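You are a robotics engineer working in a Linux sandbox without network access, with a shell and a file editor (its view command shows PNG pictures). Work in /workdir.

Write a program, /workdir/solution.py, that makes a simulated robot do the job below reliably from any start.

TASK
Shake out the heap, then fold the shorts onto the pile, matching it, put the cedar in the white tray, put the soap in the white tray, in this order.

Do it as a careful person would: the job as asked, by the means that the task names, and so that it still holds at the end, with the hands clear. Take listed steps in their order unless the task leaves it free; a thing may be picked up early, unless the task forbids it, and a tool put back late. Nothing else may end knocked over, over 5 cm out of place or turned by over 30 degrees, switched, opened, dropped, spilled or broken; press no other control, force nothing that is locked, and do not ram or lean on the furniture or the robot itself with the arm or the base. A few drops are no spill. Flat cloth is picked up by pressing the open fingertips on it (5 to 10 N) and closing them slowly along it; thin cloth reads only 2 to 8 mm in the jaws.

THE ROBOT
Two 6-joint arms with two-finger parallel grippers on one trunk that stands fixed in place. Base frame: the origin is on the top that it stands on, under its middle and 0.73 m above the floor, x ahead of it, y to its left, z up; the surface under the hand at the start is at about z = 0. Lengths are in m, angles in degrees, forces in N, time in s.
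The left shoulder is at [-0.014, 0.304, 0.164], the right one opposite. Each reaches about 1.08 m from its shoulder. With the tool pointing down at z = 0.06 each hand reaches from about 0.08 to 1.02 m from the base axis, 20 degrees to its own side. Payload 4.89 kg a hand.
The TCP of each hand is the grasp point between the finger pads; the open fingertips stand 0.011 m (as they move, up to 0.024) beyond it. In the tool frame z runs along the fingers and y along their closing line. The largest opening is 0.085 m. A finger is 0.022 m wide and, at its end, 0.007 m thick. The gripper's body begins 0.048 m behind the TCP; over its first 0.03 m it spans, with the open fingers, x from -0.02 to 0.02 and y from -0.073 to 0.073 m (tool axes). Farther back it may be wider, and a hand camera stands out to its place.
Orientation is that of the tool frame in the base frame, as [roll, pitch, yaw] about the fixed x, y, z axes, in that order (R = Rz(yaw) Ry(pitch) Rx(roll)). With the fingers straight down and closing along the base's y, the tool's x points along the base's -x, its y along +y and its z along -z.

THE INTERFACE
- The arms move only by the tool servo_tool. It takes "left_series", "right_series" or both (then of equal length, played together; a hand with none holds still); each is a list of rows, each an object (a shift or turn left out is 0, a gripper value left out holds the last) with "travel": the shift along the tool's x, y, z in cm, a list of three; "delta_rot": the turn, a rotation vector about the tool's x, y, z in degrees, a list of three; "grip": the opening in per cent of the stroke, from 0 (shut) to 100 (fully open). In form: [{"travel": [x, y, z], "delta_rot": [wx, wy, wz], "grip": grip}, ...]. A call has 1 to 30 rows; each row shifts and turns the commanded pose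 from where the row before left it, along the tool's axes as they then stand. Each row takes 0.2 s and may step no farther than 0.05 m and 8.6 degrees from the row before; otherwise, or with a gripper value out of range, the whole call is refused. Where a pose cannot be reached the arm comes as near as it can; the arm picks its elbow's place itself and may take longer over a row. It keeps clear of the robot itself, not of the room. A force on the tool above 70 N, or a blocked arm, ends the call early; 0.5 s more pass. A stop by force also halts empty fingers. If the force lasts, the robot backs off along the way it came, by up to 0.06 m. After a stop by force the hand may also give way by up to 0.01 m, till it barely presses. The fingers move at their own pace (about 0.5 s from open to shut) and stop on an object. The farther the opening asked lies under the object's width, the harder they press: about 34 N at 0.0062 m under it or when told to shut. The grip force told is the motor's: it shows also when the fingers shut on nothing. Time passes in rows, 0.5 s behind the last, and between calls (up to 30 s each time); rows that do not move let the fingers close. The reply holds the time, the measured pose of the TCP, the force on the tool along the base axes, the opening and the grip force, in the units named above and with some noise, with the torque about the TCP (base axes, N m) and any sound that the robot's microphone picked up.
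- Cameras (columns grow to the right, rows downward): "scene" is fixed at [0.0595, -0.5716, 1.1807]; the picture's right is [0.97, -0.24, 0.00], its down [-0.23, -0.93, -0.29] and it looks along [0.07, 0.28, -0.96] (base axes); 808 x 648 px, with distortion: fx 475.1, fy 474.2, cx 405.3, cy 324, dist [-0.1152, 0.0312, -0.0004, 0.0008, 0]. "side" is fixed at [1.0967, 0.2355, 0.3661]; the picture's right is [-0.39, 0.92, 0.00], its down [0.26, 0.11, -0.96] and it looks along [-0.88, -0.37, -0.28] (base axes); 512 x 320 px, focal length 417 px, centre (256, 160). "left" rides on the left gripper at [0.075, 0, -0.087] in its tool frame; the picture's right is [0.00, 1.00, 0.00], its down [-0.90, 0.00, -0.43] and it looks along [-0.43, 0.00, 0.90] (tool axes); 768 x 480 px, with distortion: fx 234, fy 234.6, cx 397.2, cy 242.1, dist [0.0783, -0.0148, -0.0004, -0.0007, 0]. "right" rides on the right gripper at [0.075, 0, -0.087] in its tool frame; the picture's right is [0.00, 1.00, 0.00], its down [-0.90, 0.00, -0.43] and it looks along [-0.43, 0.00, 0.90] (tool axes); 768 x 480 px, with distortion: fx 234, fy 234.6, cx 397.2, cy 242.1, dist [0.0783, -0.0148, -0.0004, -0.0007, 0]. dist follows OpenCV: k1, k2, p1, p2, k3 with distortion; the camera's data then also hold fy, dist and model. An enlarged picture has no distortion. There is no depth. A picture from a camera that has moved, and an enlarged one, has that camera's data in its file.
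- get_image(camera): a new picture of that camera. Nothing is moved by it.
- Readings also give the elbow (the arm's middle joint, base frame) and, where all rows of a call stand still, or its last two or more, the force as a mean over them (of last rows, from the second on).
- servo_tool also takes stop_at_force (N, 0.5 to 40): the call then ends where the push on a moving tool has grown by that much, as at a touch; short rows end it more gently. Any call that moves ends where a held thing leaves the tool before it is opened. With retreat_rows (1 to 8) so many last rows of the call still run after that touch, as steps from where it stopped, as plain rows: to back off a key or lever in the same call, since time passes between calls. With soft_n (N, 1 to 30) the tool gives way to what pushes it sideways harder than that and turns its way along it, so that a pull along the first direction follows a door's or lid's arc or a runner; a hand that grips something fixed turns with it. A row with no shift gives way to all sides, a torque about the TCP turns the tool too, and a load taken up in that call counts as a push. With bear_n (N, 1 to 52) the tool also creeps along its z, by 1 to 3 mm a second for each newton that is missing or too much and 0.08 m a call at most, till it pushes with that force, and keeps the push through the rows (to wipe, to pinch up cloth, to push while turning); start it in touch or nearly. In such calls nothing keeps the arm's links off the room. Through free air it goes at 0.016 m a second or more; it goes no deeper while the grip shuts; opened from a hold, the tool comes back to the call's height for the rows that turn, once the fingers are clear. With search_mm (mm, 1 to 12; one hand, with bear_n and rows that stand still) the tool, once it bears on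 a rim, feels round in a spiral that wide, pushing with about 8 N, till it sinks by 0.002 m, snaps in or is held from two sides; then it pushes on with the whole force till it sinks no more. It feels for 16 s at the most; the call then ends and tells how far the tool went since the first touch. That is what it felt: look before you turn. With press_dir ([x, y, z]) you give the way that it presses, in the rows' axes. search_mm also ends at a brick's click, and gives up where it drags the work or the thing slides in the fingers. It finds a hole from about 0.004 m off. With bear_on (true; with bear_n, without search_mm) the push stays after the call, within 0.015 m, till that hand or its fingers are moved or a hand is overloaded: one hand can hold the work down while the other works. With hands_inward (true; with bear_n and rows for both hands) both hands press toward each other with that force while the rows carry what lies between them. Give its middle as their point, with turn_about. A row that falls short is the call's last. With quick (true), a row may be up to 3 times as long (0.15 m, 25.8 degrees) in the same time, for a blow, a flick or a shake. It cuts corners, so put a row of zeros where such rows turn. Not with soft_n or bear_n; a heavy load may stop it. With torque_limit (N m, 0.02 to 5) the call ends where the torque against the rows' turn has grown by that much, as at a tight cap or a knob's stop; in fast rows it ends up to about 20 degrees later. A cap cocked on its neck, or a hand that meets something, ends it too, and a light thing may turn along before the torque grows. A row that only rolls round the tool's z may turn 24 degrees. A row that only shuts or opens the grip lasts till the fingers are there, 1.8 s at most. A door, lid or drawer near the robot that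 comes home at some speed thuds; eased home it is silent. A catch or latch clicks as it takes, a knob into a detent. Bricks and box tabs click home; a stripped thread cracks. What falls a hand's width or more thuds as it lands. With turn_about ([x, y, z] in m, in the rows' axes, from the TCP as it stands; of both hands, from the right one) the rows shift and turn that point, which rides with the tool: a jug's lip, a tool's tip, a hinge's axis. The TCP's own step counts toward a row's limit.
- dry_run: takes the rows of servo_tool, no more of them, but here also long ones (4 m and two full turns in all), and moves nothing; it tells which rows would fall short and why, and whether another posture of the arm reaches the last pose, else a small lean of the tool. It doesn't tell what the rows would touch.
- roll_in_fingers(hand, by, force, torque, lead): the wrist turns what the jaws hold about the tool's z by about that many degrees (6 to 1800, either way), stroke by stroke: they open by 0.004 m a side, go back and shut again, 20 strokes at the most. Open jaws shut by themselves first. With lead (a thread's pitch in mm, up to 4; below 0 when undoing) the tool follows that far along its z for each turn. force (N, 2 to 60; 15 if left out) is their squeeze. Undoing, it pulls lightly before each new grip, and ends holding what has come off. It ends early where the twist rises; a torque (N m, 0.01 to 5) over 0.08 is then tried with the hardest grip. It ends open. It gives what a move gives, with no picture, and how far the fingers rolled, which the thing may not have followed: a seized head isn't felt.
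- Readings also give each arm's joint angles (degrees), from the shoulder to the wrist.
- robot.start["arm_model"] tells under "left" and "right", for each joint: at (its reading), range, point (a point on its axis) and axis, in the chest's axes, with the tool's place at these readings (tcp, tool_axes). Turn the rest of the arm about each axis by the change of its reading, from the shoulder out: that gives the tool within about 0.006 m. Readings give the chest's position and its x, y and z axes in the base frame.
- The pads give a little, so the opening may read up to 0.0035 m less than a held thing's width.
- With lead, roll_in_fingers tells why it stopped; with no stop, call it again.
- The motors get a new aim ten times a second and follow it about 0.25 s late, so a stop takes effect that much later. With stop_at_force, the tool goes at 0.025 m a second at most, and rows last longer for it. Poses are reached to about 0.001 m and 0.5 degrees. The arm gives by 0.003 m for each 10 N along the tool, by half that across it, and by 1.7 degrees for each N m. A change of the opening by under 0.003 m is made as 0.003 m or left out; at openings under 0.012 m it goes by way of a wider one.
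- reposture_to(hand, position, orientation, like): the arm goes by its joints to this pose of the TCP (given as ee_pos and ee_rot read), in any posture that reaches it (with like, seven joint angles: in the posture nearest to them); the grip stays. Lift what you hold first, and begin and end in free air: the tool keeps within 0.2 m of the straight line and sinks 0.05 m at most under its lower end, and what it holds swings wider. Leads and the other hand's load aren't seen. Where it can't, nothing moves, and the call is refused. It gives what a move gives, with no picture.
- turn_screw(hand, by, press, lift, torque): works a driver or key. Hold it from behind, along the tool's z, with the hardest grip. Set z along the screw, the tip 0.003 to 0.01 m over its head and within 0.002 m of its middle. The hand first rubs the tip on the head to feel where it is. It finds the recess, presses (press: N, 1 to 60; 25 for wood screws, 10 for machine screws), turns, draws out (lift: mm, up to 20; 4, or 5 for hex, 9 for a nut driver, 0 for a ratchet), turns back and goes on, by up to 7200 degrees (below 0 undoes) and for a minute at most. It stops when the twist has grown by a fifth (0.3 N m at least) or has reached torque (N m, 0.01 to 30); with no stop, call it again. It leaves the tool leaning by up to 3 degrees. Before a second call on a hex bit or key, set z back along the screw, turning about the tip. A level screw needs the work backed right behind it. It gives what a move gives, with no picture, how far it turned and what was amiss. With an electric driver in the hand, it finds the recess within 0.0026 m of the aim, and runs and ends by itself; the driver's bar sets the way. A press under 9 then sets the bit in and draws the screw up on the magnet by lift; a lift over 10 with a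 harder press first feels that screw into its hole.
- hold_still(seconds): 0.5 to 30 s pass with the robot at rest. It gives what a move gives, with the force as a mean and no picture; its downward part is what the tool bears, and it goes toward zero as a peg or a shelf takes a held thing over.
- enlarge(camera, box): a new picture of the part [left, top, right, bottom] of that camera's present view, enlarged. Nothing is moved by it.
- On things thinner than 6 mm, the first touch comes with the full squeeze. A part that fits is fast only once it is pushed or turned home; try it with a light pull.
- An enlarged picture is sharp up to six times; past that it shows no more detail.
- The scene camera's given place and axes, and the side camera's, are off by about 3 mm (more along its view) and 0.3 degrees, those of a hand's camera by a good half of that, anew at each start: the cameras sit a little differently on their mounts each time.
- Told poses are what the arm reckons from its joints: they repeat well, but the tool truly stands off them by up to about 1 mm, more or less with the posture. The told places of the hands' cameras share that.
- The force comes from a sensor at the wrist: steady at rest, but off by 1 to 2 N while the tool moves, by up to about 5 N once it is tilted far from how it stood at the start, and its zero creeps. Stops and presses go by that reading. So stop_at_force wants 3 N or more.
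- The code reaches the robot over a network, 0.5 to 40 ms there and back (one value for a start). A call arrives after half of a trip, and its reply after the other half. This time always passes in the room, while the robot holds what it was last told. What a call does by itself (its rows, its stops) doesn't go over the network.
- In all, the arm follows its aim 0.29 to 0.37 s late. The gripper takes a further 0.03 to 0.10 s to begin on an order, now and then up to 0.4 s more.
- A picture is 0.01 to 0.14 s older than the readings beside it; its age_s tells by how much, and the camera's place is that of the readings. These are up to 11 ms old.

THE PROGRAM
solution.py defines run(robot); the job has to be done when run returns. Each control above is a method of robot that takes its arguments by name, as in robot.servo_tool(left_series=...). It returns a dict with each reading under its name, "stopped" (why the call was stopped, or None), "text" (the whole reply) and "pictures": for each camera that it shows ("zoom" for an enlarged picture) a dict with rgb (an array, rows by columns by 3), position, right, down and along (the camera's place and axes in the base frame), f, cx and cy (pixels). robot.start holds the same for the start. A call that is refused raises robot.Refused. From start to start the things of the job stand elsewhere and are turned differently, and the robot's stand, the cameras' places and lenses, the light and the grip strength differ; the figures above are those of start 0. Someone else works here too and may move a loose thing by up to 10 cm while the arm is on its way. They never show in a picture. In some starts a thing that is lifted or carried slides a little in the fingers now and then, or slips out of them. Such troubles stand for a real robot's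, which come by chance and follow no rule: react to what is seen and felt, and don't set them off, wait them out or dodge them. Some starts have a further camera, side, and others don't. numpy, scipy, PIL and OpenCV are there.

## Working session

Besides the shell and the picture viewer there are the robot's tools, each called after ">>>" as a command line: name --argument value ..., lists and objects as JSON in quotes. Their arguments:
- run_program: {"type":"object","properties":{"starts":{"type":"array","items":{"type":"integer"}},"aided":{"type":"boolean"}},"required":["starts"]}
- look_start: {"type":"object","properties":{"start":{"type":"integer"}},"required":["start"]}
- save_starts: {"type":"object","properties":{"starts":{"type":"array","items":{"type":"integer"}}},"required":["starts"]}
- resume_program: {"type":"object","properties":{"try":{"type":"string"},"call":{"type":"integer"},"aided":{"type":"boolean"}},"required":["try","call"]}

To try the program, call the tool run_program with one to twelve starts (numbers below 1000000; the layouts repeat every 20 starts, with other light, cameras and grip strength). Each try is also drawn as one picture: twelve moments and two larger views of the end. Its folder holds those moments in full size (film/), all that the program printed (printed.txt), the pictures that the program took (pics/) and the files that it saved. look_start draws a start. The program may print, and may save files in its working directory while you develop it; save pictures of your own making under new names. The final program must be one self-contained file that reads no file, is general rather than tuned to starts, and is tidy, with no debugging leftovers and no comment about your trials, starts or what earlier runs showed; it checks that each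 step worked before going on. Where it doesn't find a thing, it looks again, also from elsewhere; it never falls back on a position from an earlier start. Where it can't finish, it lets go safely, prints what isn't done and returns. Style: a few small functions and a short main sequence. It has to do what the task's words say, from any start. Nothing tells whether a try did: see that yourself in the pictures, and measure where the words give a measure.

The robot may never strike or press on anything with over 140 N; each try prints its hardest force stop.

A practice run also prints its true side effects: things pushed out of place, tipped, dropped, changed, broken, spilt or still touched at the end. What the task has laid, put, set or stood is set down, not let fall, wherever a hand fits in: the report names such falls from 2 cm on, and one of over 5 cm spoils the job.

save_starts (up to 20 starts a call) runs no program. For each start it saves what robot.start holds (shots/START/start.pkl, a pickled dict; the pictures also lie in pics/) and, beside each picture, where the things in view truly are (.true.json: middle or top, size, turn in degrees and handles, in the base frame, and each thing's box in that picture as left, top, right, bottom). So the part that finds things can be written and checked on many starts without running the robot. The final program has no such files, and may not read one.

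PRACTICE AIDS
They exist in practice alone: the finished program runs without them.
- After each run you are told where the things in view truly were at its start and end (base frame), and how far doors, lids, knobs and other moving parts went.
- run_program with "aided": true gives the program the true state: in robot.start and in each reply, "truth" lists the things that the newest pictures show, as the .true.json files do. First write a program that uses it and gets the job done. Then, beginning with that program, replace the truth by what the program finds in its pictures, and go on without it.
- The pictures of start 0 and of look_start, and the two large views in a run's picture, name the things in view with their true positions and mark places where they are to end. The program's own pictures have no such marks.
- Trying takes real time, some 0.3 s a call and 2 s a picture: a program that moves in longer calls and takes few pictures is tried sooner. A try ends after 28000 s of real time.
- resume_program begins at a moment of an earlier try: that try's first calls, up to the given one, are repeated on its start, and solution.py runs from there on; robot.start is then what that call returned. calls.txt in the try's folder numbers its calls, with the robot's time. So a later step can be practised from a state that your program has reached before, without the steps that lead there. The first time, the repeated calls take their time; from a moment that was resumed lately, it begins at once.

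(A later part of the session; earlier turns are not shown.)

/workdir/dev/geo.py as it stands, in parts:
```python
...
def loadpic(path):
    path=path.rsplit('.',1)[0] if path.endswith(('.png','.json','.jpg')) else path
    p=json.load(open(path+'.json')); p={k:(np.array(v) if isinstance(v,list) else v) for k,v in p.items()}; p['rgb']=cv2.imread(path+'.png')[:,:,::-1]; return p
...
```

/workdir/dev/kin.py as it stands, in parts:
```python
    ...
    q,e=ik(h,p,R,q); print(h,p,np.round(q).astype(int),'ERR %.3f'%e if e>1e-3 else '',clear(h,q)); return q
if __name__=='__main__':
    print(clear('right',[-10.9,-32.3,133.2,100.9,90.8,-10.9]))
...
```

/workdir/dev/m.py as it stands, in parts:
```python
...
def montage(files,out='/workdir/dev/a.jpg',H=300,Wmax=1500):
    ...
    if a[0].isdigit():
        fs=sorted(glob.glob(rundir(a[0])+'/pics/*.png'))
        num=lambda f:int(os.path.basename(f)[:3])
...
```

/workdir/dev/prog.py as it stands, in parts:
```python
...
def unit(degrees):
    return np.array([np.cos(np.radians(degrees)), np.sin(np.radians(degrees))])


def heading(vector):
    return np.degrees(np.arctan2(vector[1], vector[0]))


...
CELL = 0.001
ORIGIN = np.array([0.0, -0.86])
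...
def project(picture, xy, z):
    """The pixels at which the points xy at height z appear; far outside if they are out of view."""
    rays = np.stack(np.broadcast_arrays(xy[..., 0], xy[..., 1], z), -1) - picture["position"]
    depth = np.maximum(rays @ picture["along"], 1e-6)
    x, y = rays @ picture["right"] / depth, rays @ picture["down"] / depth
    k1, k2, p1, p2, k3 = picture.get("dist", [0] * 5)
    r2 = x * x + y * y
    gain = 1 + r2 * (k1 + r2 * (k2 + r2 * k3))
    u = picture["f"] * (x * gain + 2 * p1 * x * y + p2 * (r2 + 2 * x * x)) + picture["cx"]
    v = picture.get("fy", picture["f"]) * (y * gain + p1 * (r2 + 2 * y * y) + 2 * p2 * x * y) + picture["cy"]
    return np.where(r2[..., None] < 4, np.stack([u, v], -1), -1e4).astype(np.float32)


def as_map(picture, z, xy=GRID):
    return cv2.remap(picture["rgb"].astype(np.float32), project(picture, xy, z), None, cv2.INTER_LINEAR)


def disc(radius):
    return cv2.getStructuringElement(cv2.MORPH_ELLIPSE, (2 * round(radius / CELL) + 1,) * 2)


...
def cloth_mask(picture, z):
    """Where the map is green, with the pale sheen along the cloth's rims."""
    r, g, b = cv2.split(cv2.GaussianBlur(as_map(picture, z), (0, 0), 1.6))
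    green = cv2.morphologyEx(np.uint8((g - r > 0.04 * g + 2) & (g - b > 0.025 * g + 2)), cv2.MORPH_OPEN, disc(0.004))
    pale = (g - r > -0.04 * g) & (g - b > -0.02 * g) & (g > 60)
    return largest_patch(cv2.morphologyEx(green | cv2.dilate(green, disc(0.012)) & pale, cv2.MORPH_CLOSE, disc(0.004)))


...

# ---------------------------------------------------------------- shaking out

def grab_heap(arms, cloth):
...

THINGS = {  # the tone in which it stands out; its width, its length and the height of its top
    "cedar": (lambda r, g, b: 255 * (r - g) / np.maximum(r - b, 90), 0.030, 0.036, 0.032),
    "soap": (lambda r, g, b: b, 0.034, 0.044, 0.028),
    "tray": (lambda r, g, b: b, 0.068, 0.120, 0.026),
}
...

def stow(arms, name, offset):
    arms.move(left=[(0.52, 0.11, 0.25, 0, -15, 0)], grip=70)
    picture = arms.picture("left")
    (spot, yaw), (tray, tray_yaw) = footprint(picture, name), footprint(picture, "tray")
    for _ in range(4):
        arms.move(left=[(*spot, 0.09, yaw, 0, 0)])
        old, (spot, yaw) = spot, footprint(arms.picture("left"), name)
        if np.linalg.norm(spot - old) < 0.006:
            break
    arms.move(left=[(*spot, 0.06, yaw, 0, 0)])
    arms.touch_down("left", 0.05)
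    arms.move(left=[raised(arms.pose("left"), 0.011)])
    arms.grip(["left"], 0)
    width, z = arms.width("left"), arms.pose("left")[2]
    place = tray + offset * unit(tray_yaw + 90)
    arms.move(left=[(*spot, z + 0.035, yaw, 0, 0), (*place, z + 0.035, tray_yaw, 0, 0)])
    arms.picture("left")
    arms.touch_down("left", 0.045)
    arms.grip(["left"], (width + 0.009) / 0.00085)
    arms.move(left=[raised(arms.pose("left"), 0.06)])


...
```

View /workdir/dev/a.jpg

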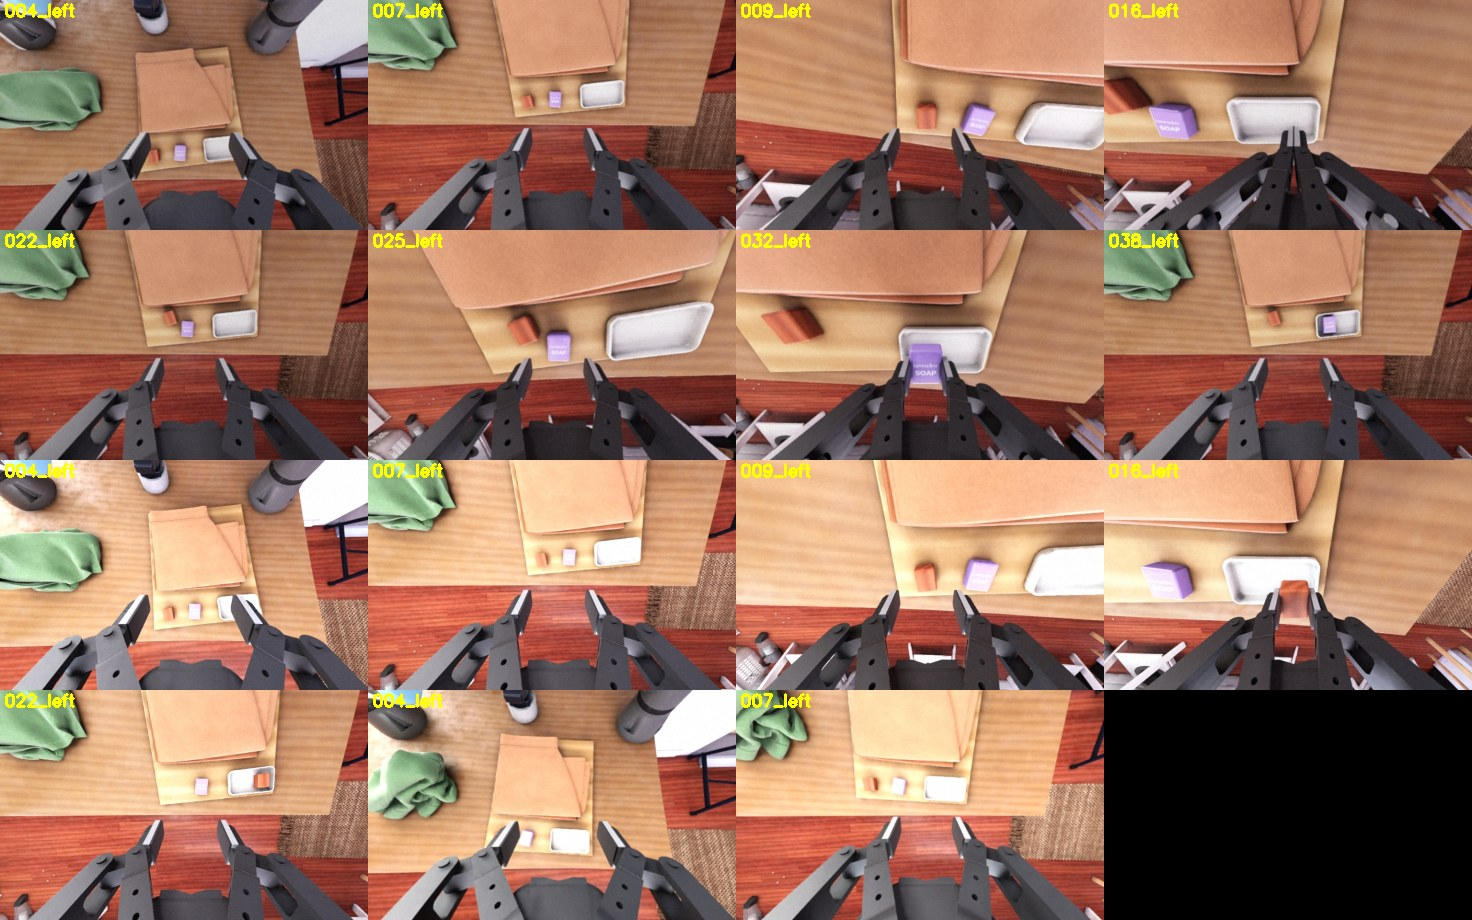

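```bash
cd /workdir/dev; cat > t7.py <<'E'
import prog,geo,json,numpy as np,cv2,m,glob,sys,io,contextlib
from prog import *
def data(run):
    for d in sorted(glob.glob(f'/workdir/runs/{run}_*')):
        ps=[f for f in sorted(glob.glob(d+'/pics/*.png')) if '/000_' not in f]; ts=sorted(glob.glob(d+'/truth_*.json'))
        for f,t in zip(ps,ts): yield f,geo.loadpic(f),{x['name'].replace('white ',''):x for x in json.load(open(t)) if not(x['name'].startswith('folded') and x['centre'][2]<0.025)}
if __name__=='__main__':
  for f,p,T in data(sys.argv[1]):
    if 'left' not in f or p['along'][0]<-0.1: continue
    s=f.split('runs/')[1].replace('/pics','')[4:-9]+' z%.2f '%p['position'][2]
    for k in THINGS:
        b=io.StringIO()
        with contextlib.redirect_stdout(b): r=footprint(p,k)
        n=b.getvalue().split()[1:3]
        if k not in T: s+=f'| {k} (unseen) {n} '; continue
        s+=f'| {k} '+('NONE' if r is None else f"{'/'.join(n)} {np.int32(np.round(1000*(r[0]-T[k]['centre'][:2])))} {(r[1]-T[k]['yaw']+45)%90-45:.0f}")+' '
    print(s)
E
python3 - <<'E'
s=open('/workdir/dev/prog.py').read()
a=s.index('THINGS = {'); b=s.index('def stow(')
s=s[:a]+'''THINGS = {  # the tone in which it stands out; its width and length; the heights of its foot and top
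    "cedar": (lambda r, g, b: 255 * (r - g) / np.maximum(r - b, 90), (0.030, 0.036), (0.012, 0.032)),
    "soap": (lambda r, g, b: 2 * (b - g) + 170, (0.034, 0.044), (0.012, 0.028)),
    "tray": (lambda r, g, b: b, (0.068, 0.120), (0.026,)),
}


def footprint(picture, name):
    """The middle of a thing and the heading of its sides nearest to x, or None if it is not in view.

    Maps at its foot and its top overlap in its footprint; that keeps its size over many thresholds.
    """
    tone_of, size, heights = THINGS[name]
    tone = np.min([tone_of(*cv2.split(cv2.GaussianBlur(as_map(picture, z), (0, 0), 1.2))) for z in heights], axis=0)
    fits = []
    for level in range(60, 255, 2):
        mask = cv2.morphologyEx(np.uint8(tone > level), cv2.MORPH_OPEN, disc(0.001))
        for outline in cv2.findContours(mask, cv2.RETR_LIST, cv2.CHAIN_APPROX_SIMPLE)[0]:
            (column, row), sides, angle = cv2.minAreaRect(outline)
            x, y = ORIGIN + CELL * np.array([row, column])
            if (x < 0.57 and y < 0.42 and np.allclose(np.sort(sides) * CELL, size, rtol=0.05, atol=0.008)
                    and -cv2.contourArea(outline, oriented=True) > 0.65 * np.prod(sides)):
                fits.append([x, y, (45 - angle) % 90 - 45])
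    if fits:
        fits = np.array(fits)
        near = np.linalg.norm(fits[:, None, :2] - fits[:, :2], axis=-1) < 0.008
        same = fits[near[near.sum(1).argmax()]]
        print(name, len(same), len(fits) - len(same), np.median(same, 0).round(3))
        if len(same) >= 2:
            return np.median(same[:, :2], 0), np.median(same[:, 2])


'''+s[b:]
open('/workdir/dev/prog.py','w').write(s)
E
python3 t7.py 021
```

```text
start10/007 z0.35 | cedar 13/0 [1 3] -2 | soap 60/5 [1 0] -0 | tray 28/0 [ 2 -1] 0 
start10/009 z0.18 | cedar 13/0 [-1  1] -2 | soap 52/1 [-1 -1] 0 | tray 36/0 [ 0 -5] -0 
start10/016 z0.16 | cedar 8/0 [15 -1] 4 | soap 61/0 [0 3] 0 | tray NONE 
start10/022 z0.35 | cedar 45/0 [0 1] -0 | soap 58/0 [0 0] 0 | tray NONE 
start11/007 z0.35 | cedar 18/0 [-2  0] -2 | soap 64/6 [-2 -1] -1 | tray 42/0 [-2 -3] -0 
start11/009 z0.18 | cedar 19/0 [-3 -2] -2 | soap 58/5 [-2 -2] -1 | tray 33/0 [-2 -8] -0 
start11/016 z0.16 | cedar NONE | soap 32/0 [-3  1] -1 | tray NONE 
start11/022 z0.35 | cedar 57/0 [-1 -1] -1 | soap 63/0 [-2 -1] -1 | tray 12/0 [-2 -3] -0 
start12/007 z0.35 | cedar 17/0 [-6  1] 1 | soap 67/6 [-5 -1] 2 | tray 40/0 [-3 -2] 0 
start12/009 z0.18 | cedar 16/0 [-6 -1] -1 | soap 15/3 [-5 -2] 2 | tray 41/2 [-4 -7] -0 
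start12/016 z0.16 | cedar NONE | soap 63/0 [-7  2] 2 | tray NONE 
start12/022 z0.35 | cedar 49/1 [-4  2] -1 | soap 67/6 [-7 -1] 2 | tray 15/0 [-4 -2] -0 
start14/007 z0.35 | cedar 16/0 [1 2] 0 | soap 68/7 [ 1 -1] 1 | tray 41/0 [ 0 -4] 0 
start14/009 z0.18 | cedar 14/0 [-2 -1] 0 | soap 55/9 [-2 -5] 1 | tray 43/0 [ -3 -12] 0 
start14/016 z0.16 | cedar NONE | soap 70/0 [0 3] 0 | tray 9/0 [-2 -2] 2 
start14/022 z0.35 | cedar 47/0 [ 1 -3] -0 | soap 69/0 [ 1 -1] 1 | tray 14/0 [ 0 -4] 1 
start15/007 z0.35 | cedar 11/0 [-2  2] -8 | soap 49/6 [-1  0] 3 | tray 46/0 [ 0 -2] -0 
start15/009 z0.18 | cedar 17/0 [-3  2] 1 | soap 46/5 [-2  1] -0 | tray 40/0 [  0 -15] -1 
start15/016 z0.16 | cedar NONE | soap 38/0 [-1  1] -0 | tray 10/0 [ 0 -1] 0 
start15/022 z0.35 | cedar 52/0 [-1  3] -1 | soap 54/0 [-1  0] 3 | tray 23/0 [ 0 -2] -0 
start17/007 z0.35 | cedar 32/0 [1 3] 2 | soap 42/8 [-1  1] 1 | tray 17/0 [1 1] 0 
start17/009 z0.18 | cedar 27/0 [-1  0] 0 | soap 9/0 [-1 -3] -0 | tray 24/0 [-2 -6] -0 
start17/016 z0.16 | cedar NONE | soap 36/0 [-1  7] -0 | tray NONE 
start17/022 z0.35 | cedar 50/0 [-1  1] -0 | soap 40/9 [-1  1] -0 | tray NONE 
start4/007 z0.35 | cedar 13/1 [-3  2] 4 | soap 38/7 [-2 -1] 4 | tray 26/0 [ 0 -2] 1 
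start4/009 z0.18 | cedar 28/2 [-3 -1] 0 | soap 26/0 [-2 -5] 1 | tray 35/0 [ -1 -12] 0 
start4/016 z0.16 | cedar 10/0 [13 -1] -4 | soap 56/0 [-3  5] 0 | tray NONE 
start4/022 z0.35 | cedar 52/1 [-1 -2] -3 | soap 50/0 [-2 -1] 2 | tray 5/0 [ 2 -2] 1 
start5/007 z0.35 | cedar 27/0 [-1  0] -0 | soap 68/4 [-2  0] 1 | tray 45/0 [ 0 -2] -0 
start5/009 z0.18 | cedar 26/0 [-2  0] -1 | soap 52/3 [-2 -3] 1 | tray 47/0 [-1 -9] -0 
start5/016 z0.16 | cedar 2/0 [-14  31] 0 | soap 67/0 [-3  4] 0 | tray 20/0 [-2  0] 0 
start5/022 z0.35 | cedar 33/0 [-1 -1] 0 | soap 63/0 [-2 -1] 3 | tray 40/0 [ 0 -3] -0 
start5/025 z0.18 | cedar 31/0 [-1 -1] -1 | soap 60/0 [-3  0] 3 | tray 33/0 [-2 -5] 0 
start5/032 z0.16 | cedar 17/8 [-2  3] 0 | soap NONE | tray NONE 
start5/038 z0.35 | cedar 29/2 [-1  0] 0 | soap 28/0 [-2 -1] 1 | tray 19/0 [-1 -2] -0 
start6/007 z0.35 | cedar 31/0 [2 0] 1 | soap 81/7 [ 2 -1] 2 | tray 48/0 [ 2 -3] 0 
start6/009 z0.18 | cedar 35/0 [1 0] 0 | soap 73/4 [ 1 -1] 1 | tray 46/0 [ 1 -6] 0 
start6/016 z0.16 | cedar 10/0 [14  0] 0 | soap 81/0 [1 2] -0 | tray NONE 
start6/022 z0.35 | cedar 59/0 [2 1] 0 | soap 82/0 [ 1 -1] 1 | tray 24/0 [ 2 -4] 0 
start7/007 z0.35 | cedar 29/0 [ 0 -2] -1 | soap 64/3 [-1 -2] 1 | tray 36/0 [ 0 -4] -0 
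start7/009 z0.18 | cedar 36/1 [ 0 -1] 0 | soap 62/0 [-1 -2] 1 | tray 39/0 [ 0 -9] -0 
start7/016 z0.18 | cedar 13/1 [ 1 -2] -3 | soap 43/0 [-1  0] 1 | tray 20/0 [-1 -2] 0 
start7/022 z0.35 | cedar 30/0 [ 0 -3] 0 | soap 62/0 [-1 -2] 1 | tray 35/0 [ 0 -4] -0 
start7/025 z0.18 | cedar 36/0 [ 2 -2] 0 | soap 60/0 [-1 -1] 1 | tray 28/0 [ 0 -4] -0 
start7/032 z0.18 | cedar 19/1 [ 0 -1] -2 | soap 43/0 [-1  0] 1 | tray 22/0 [ 0 -2] 1 
start7/038 z0.35 | cedar 29/0 [-1 -2] -0 | soap 65/1 [-1 -2] 1 | tray 38/0 [ 0 -4] -0 
start8/007 z0.35 | cedar 5/0 [-3  5] -3 | soap 37/5 [-1  1] -1 | tray 29/0 [ 0 -2] -0 
start9/007 z0.35 | cedar 24/0 [1 1] 0 | soap 69/6 [ 1 -1] -0 | tray 45/0 [ 1 -4] -0 
start9/009 z0.18 | cedar 20/0 [-3  0] 0 | soap 47/4 [-2 -2] 0 | tray 40/0 [ -3 -10] -0 
start9/016 z0.16 | cedar NONE | soap 40/0 [-1  4] -1 | tray 4/0 [-1 -1] 0 
start9/022 z0.35 | cedar 54/0 [ 1 -2] 1 | soap 69/0 [ 0 -1] 1 | tray 20/0 [ 0 -5] 0 
```

```bash
cd /workdir/dev; python3 - <<'E'
s=open('/workdir/dev/prog.py').read()
s=s.replace('''"tray": (lambda r, g, b: b, (0.068, 0.120), (0.026,)),''','''"tray": (lambda r, g, b: np.minimum(b - r, 2 * (b - g)) + 200, (0.068, 0.120), (0.016, 0.026)),''')
s=s.replace("> 0.65 * np.prod","> 0.6 * np.prod")
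s=s.replace('''# ---------------------------------------------------------------- shaking out
''','''# The edges of a pair of shorts on the pile, about its middle: x toward the cross fold, y to the left.
PILE_EDGES = np.array([[(-0.133, -0.152), (0.133, -0.152)], [(0.133, -0.152), (0.133, 0.114)],
                       [(0.133, 0.114), (-0.095, 0.034)], [(-0.133, 0.028), (-0.133, -0.152)],
                       [(0.110, 0.120), (-0.060, 0.128)], [(-0.060, 0.128), (-0.060, 0.050)]])


def turned(points, degrees):
    return np.asarray(points) @ [unit(degrees), unit(degrees + 90)]


def pile_pose(picture):
    """The middle and heading of the top of the pile: where its edges best follow the picture's."""
    image = cv2.GaussianBlur(as_map(picture, 0.034), (0, 0), 1.5)
    slopes = [np.gradient(image, axis=axis) for axis in (0, 1)]
    best = 0, None
    for yaw in np.arange(-14, 15):
        score = np.zeros((200, 360), np.float32)
        corner = np.array([0.17, -0.05])
        for a, b in turned(PILE_EDGES, yaw):
            nx, ny = map(float, unit(heading(b - a) + 90))
            sharp = np.sqrt(cv2.transform(abs(nx * slopes[0] + ny * slopes[1]), np.ones((1, 3))))
            for row, column in np.int32(np.round((np.linspace(a, b, 2 + int(np.linalg.norm(b - a) / 0.008)) + corner - ORIGIN) / CELL)):
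                score += sharp[row:row + 200, column:column + 360]
        if score.max() > best[0]:
            best = score.max(), corner + CELL * np.array(np.unravel_index(score.argmax(), score.shape)), yaw, score.max() / np.median(score)
    return best[1:]


# ---------------------------------------------------------------- shaking out
''')
open('/workdir/dev/prog.py','w').write(s)
E
python3 t7.py 021 | grep z0.35 | sed 's/|.*| tray/tray/' | paste - - -
cat > t8.py <<'E'
from t7 import *
import time
out=[]
for f,p,T in data('021'):
    if '004_left' not in f: continue
    t=T['folded orange shorts']; t0=time.time(); c,yaw,q=pile_pose(p)
    print(f[18:26],np.round(1000*(c-t['centre'][:2])),yaw+90-t['yaw'],round(q,2),round(time.time()-t0,1))
    im=as_map(p,0.034)[:,:,::-1].astype(np.uint8).copy()
    for a,b in (turned(PILE_EDGES,yaw)+c-ORIGIN)/CELL:
        for x in np.linspace(a,b,8): cv2.circle(im,(round(x[1]),round(x[0])),1,(255,0,0),-1)
    r,k=np.int32((c-ORIGIN)/CELL); out.append(im[r-170:r+170,k-180:k+180][::-1,::-1])
m.montage(out[:6],H=490)
E
python3 t8.py
```

```text
start10/007 z0.35 tray 30/0 [1 0] 0 	start10/022 z0.35 tray 26/0 [0 0] 0 	start11/007 z0.35 tray 34/0 [-2 -2] -0 
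start11/022 z0.35 tray 30/0 [-2 -2] -0 	start12/007 z0.35 tray 35/0 [-4 -1] 0 	start12/022 z0.35 tray 27/0 [-5  0] -0 
start14/007 z0.35 tray 33/0 [ 0 -3] 1 	start14/022 z0.35 tray 28/0 [ 0 -4] 0 	start15/007 z0.35 tray 42/0 [-1  0] 0 
start15/022 z0.35 tray 33/0 [-1  0] 0 	start17/007 z0.35 tray 28/0 [0 0] 0 	start17/022 z0.35 tray 27/0 [-1  0] 0 
start4/007 z0.35 tray 37/0 [-1 -3] 1 	start4/022 z0.35 tray 26/0 [-1 -3] 1 	start5/007 z0.35 tray 28/0 [-2 -2] -0 
start5/022 z0.35 tray 26/0 [-2 -3] -0 	start5/038 z0.35 tray 27/0 [-2 -2] -0 	start6/007 z0.35 tray 33/0 [ 2 -2] 0 
start6/022 z0.35 tray 26/0 [ 1 -2] 1 	start7/007 z0.35 tray 29/0 [-1 -4] 0 	start7/022 z0.35 tray 29/0 [-1 -4] 0 
start7/038 z0.35 tray 30/0 [-1 -3] -0 	start8/007 z0.35 tray 44/0 [-1 -1] -0 	start9/007 z0.35 tray 37/0 [ 1 -3] -0 
start9/022 z0.35 tray 32/0 [-1 -4] 0 		
start11/ [ -4. -13.] -1.0 2.25 0.5
start12/ [-5. -5.] 0.0 2.23 0.6
start14/ [  3. -11.] -1.0 2.71 0.6
start15/ [  1. -14.] -1.0 2.08 0.6
start17/ [ 3. -1.] 0.0 2.61 0.6
start4/p [ 3. -7.] -1.0 2.42 0.7
start5/p [  3. -10.] -1.0 2.28 0.6
start6/p [ 5. -3.] 0.0 2.44 0.6
start7/p [ 0. -6.] 0.0 2.33 0.7
start8/p [ 2. -4.] -1.0 2.48 0.7
start9/p [  3. -14.] -1.0 2.58 0.7
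```

View /workdir/dev/a.jpg

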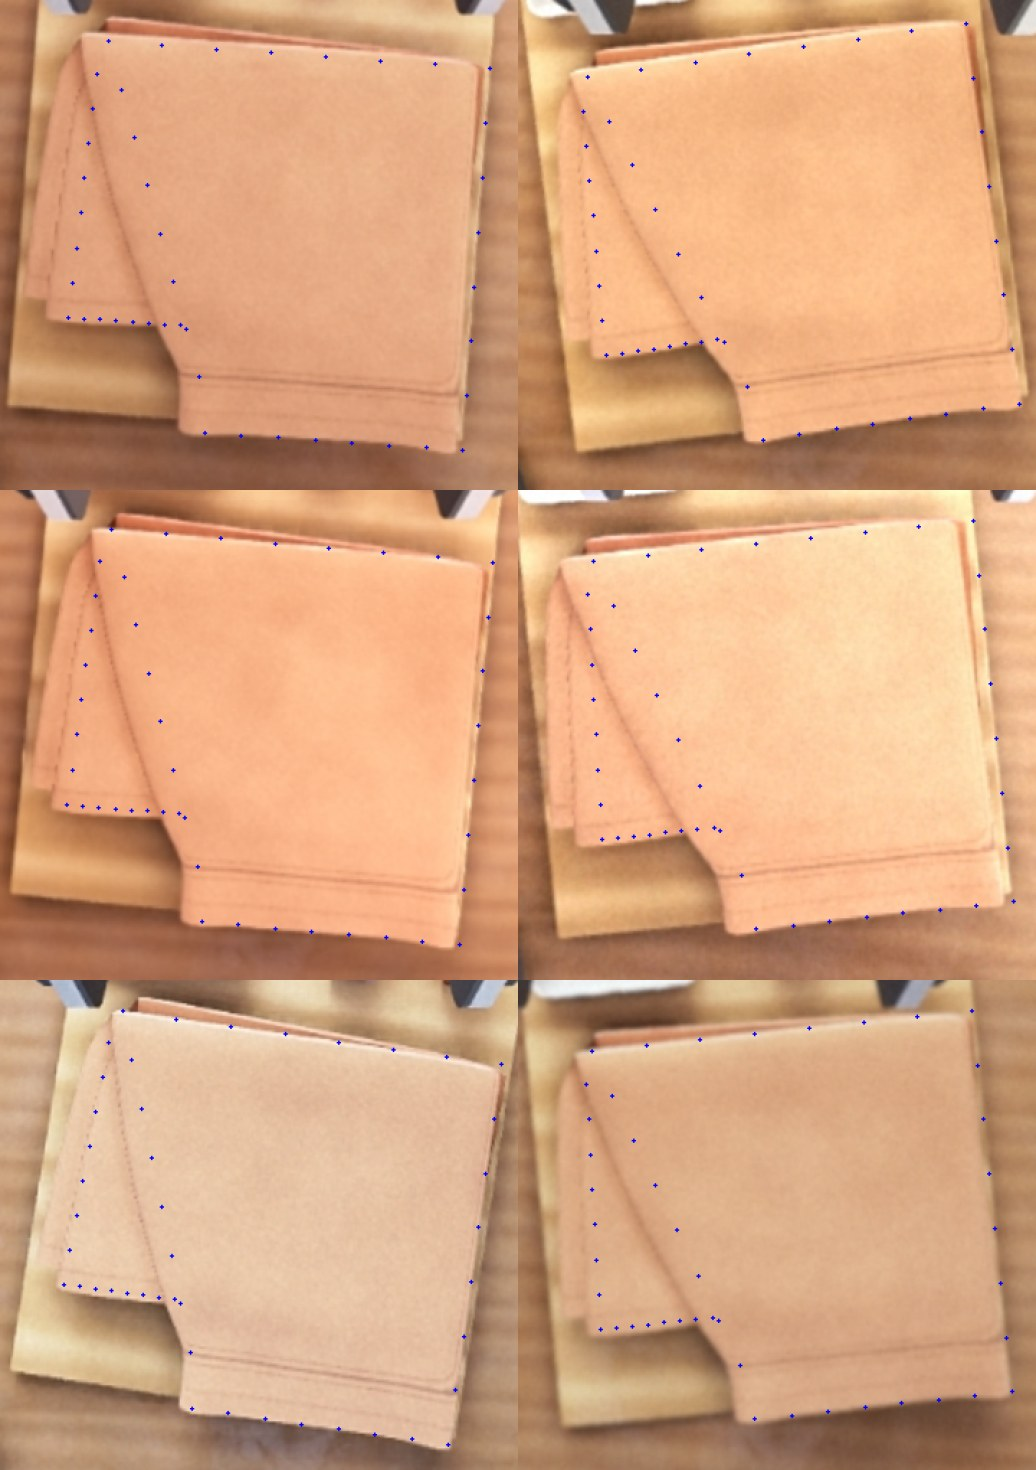

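```bash
cd /workdir/dev; cat > t9.py <<'E'
from t7 import *
u,v=np.meshgrid(np.arange(0.17,-0.17,-0.0005),np.arange(0.18,-0.18,-0.0005),indexing='ij')
D=[(p,T['folded orange shorts']) for f,p,T in data('021') if '004_left' in f]
out=[]
for z in(0.034,):
    A=[];G=[]
    for p,t in D:
        im=as_map(p,z,turned(np.stack([u,v],-1),t['yaw']-90)+t['centre'][:2]); A.append(im)
        g=cv2.GaussianBlur(im,(0,0),2); G.append(np.sqrt(np.hypot(np.gradient(g,axis=0),np.gradient(g,axis=1)).sum(-1)))
    a=np.mean(A,0)[:,:,::-1].astype(np.uint8).copy(); g=cv2.cvtColor(np.uint8(np.clip(np.mean(G,0)*70,0,255)),cv2.COLOR_GRAY2BGR)
    for im in(a,g):
        for i in range(-3,4):
            for j in range(-3,4): cv2.drawMarker(im,(360-100*j,340-100*i),(255,0,0),0,8)
        out.append(im)
m.montage(out,H=680)
E
python3 t9.py
```

```text
(no output)
```

View /workdir/dev/a.jpg

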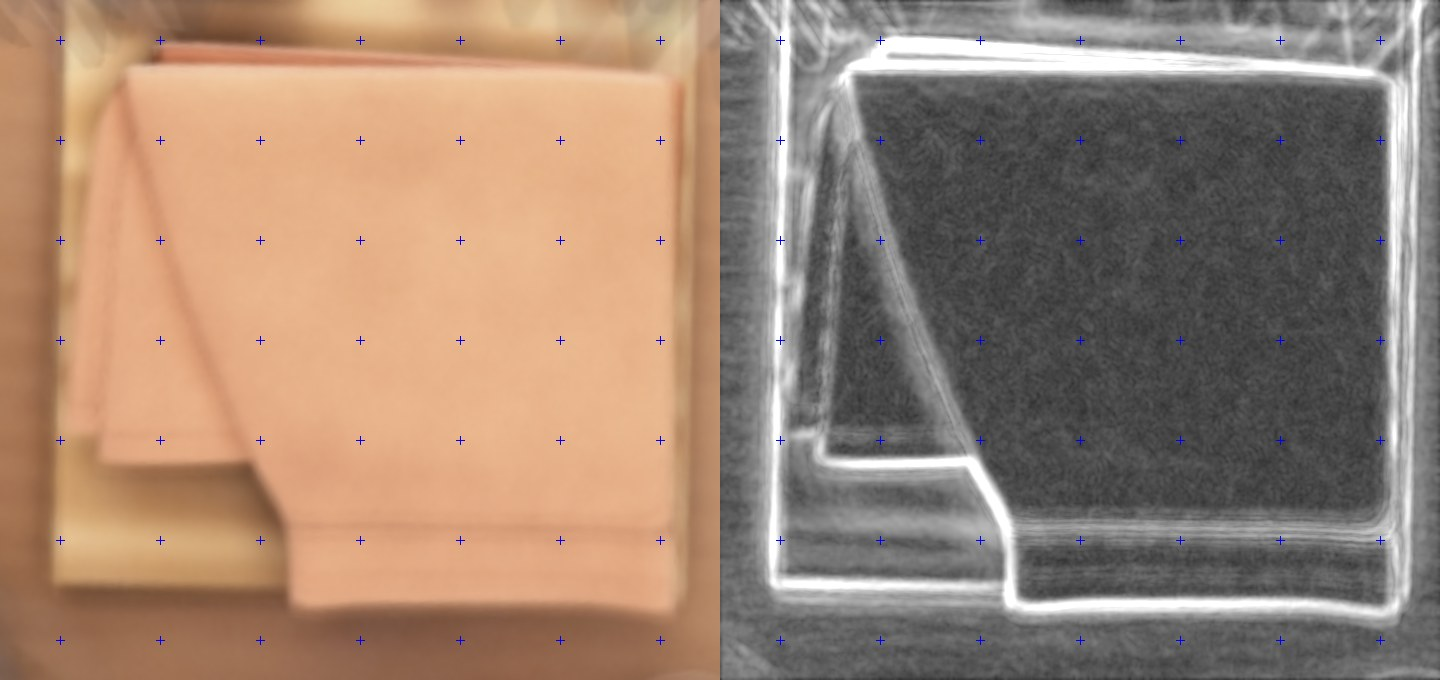

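```bash
cd /workdir/dev; cat > t10.py <<'E'
from t7 import *
np.set_printoptions(precision=3,suppress=True,linewidth=200)
def axis_of(cloth,yaw,share):
    st=np.arange(0.06,0.25,0.02)
    for _ in range(3):
        u,v=turned(GRID[cloth>0],-yaw).T; start=np.percentile(u,0.5)
        rims=np.array([(v[s].min(),v[s].max()) for s in (abs(u-start-d)<CELL for d in st)])
        slope,off=np.polyfit(st,rims@[1-share,share],1)
        origin=turned((start,off),yaw); yaw+=np.degrees(np.arctan(slope))
    return origin,yaw
out=[]
for f,yaw,sh in(('012_start0/pics/082_right',0,.5),('020_start0/pics/057_right',0,.5),('020_start2/pics/071_right',0,.5),('020_start3/pics/071_right',0,.5),('017_start0/pics/101_right',-63,0)):
    p=geo.loadpic('../runs/'+f); c=cloth_mask(p,0.006); o,y=axis_of(c,yaw,sh); print(f,o,y)
    u,v=turned(GRID[c>0]-o,-y).T
    st=np.arange(0.01,0.47,0.03); S=[abs(u-d)<CELL for d in st]
    print(' u  ',st); print(' min',np.array([v[s].min() for s in S if s.any()])); print(' max',np.array([v[s].max() for s in S if s.any()])); print(' in ',np.array([abs(v[s]).min() for s in S if s.any()]))
    print(' crotch',u[abs(v)<0.004].max())
E
python3 t10.py
```

```text
012_start0/pics/082_right [ 0.169 -0.395] -0.3204243229445358
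 u   [0.01 0.04 0.07 0.1  0.13 0.16 0.19 0.22 0.25 0.28 0.31 0.34 0.37 0.4  0.43 0.46]
 min [-0.189 -0.192 -0.203 -0.218 -0.231 -0.241 -0.25  -0.257 -0.263 -0.268 -0.281 -0.288 -0.294 -0.297]
 max [0.187 0.188 0.204 0.218 0.23  0.239 0.25  0.257 0.263 0.268 0.281 0.286 0.292 0.284]
 in  [0.    0.    0.    0.    0.    0.    0.    0.    0.    0.    0.016 0.021 0.025 0.036]
 crotch 0.28778993065805364
020_start0/pics/057_right [ 0.156 -0.395] 1.4321449312799632
 u   [0.01 0.04 0.07 0.1  0.13 0.16 0.19 0.22 0.25 0.28 0.31 0.34 0.37 0.4  0.43 0.46]
 min [-0.188 -0.187 -0.203 -0.215 -0.226 -0.236 -0.246 -0.252 -0.259 -0.264 -0.278 -0.284 -0.29  -0.297 -0.251]
 max [0.188 0.187 0.201 0.217 0.227 0.235 0.245 0.252 0.257 0.26  0.275 0.28  0.283 0.287 0.281]
 in  [0.    0.    0.    0.    0.    0.    0.    0.    0.    0.    0.015 0.023 0.029 0.034 0.05 ]
 crotch 0.29049234870438956
020_start2/pics/071_right [ 0.157 -0.389] -0.052065299045079595
 u   [0.01 0.04 0.07 0.1  0.13 0.16 0.19 0.22 0.25 0.28 0.31 0.34 0.37 0.4  0.43 0.46]
 min [-0.176 -0.184 -0.199 -0.212 -0.225 -0.236 -0.246 -0.254 -0.26  -0.265 -0.279 -0.284 -0.289 -0.295 -0.268]
 max [0.174 0.187 0.199 0.213 0.226 0.238 0.246 0.254 0.26  0.27  0.279 0.285 0.291 0.289 0.281]
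 in  [0.    0.    0.    0.    0.    0.    0.    0.    0.    0.    0.017 0.025 0.032 0.039 0.058]
 crotch 0.2878752224138745
020_start3/pics/071_right [ 0.162 -0.395] -0.5041421037125484
 u   [0.01 0.04 0.07 0.1  0.13 0.16 0.19 0.22 0.25 0.28 0.31 0.34 0.37 0.4  0.43 0.46]
 min [-0.187 -0.189 -0.204 -0.218 -0.23  -0.24  -0.247 -0.257 -0.262 -0.266 -0.28  -0.284 -0.288 -0.294 -0.266]
 max [ 0.184  0.188  0.205  0.218  0.231  0.24   0.25   0.257  0.261  0.269  0.282  0.286  0.291  0.294 -0.062]
 in  [0.002 0.    0.    0.    0.    0.    0.    0.    0.    0.    0.019 0.027 0.033 0.038 0.062]
 crotch 0.28506857492850407
017_start0/pics/101_right [ 0.196 -0.188] -63.69196136729932
 u   [0.01 0.04 0.07 0.1  0.13 0.16 0.19 0.22 0.25 0.28 0.31 0.34 0.37 0.4  0.43 0.46]
 min [-0.01  -0.006 -0.002  0.001  0.001  0.001  0.    -0.001 -0.001  0.01   0.037  0.048  0.058  0.066  0.075  0.175]
 max [0.189 0.193 0.213 0.229 0.244 0.254 0.262 0.27  0.277 0.286 0.287 0.269 0.248 0.235 0.193 0.192]
 in  [0.    0.    0.    0.001 0.001 0.001 0.    0.    0.    0.01  0.037 0.048 0.058 0.066 0.075 0.175]
 crotch 0.2738924500457845
```

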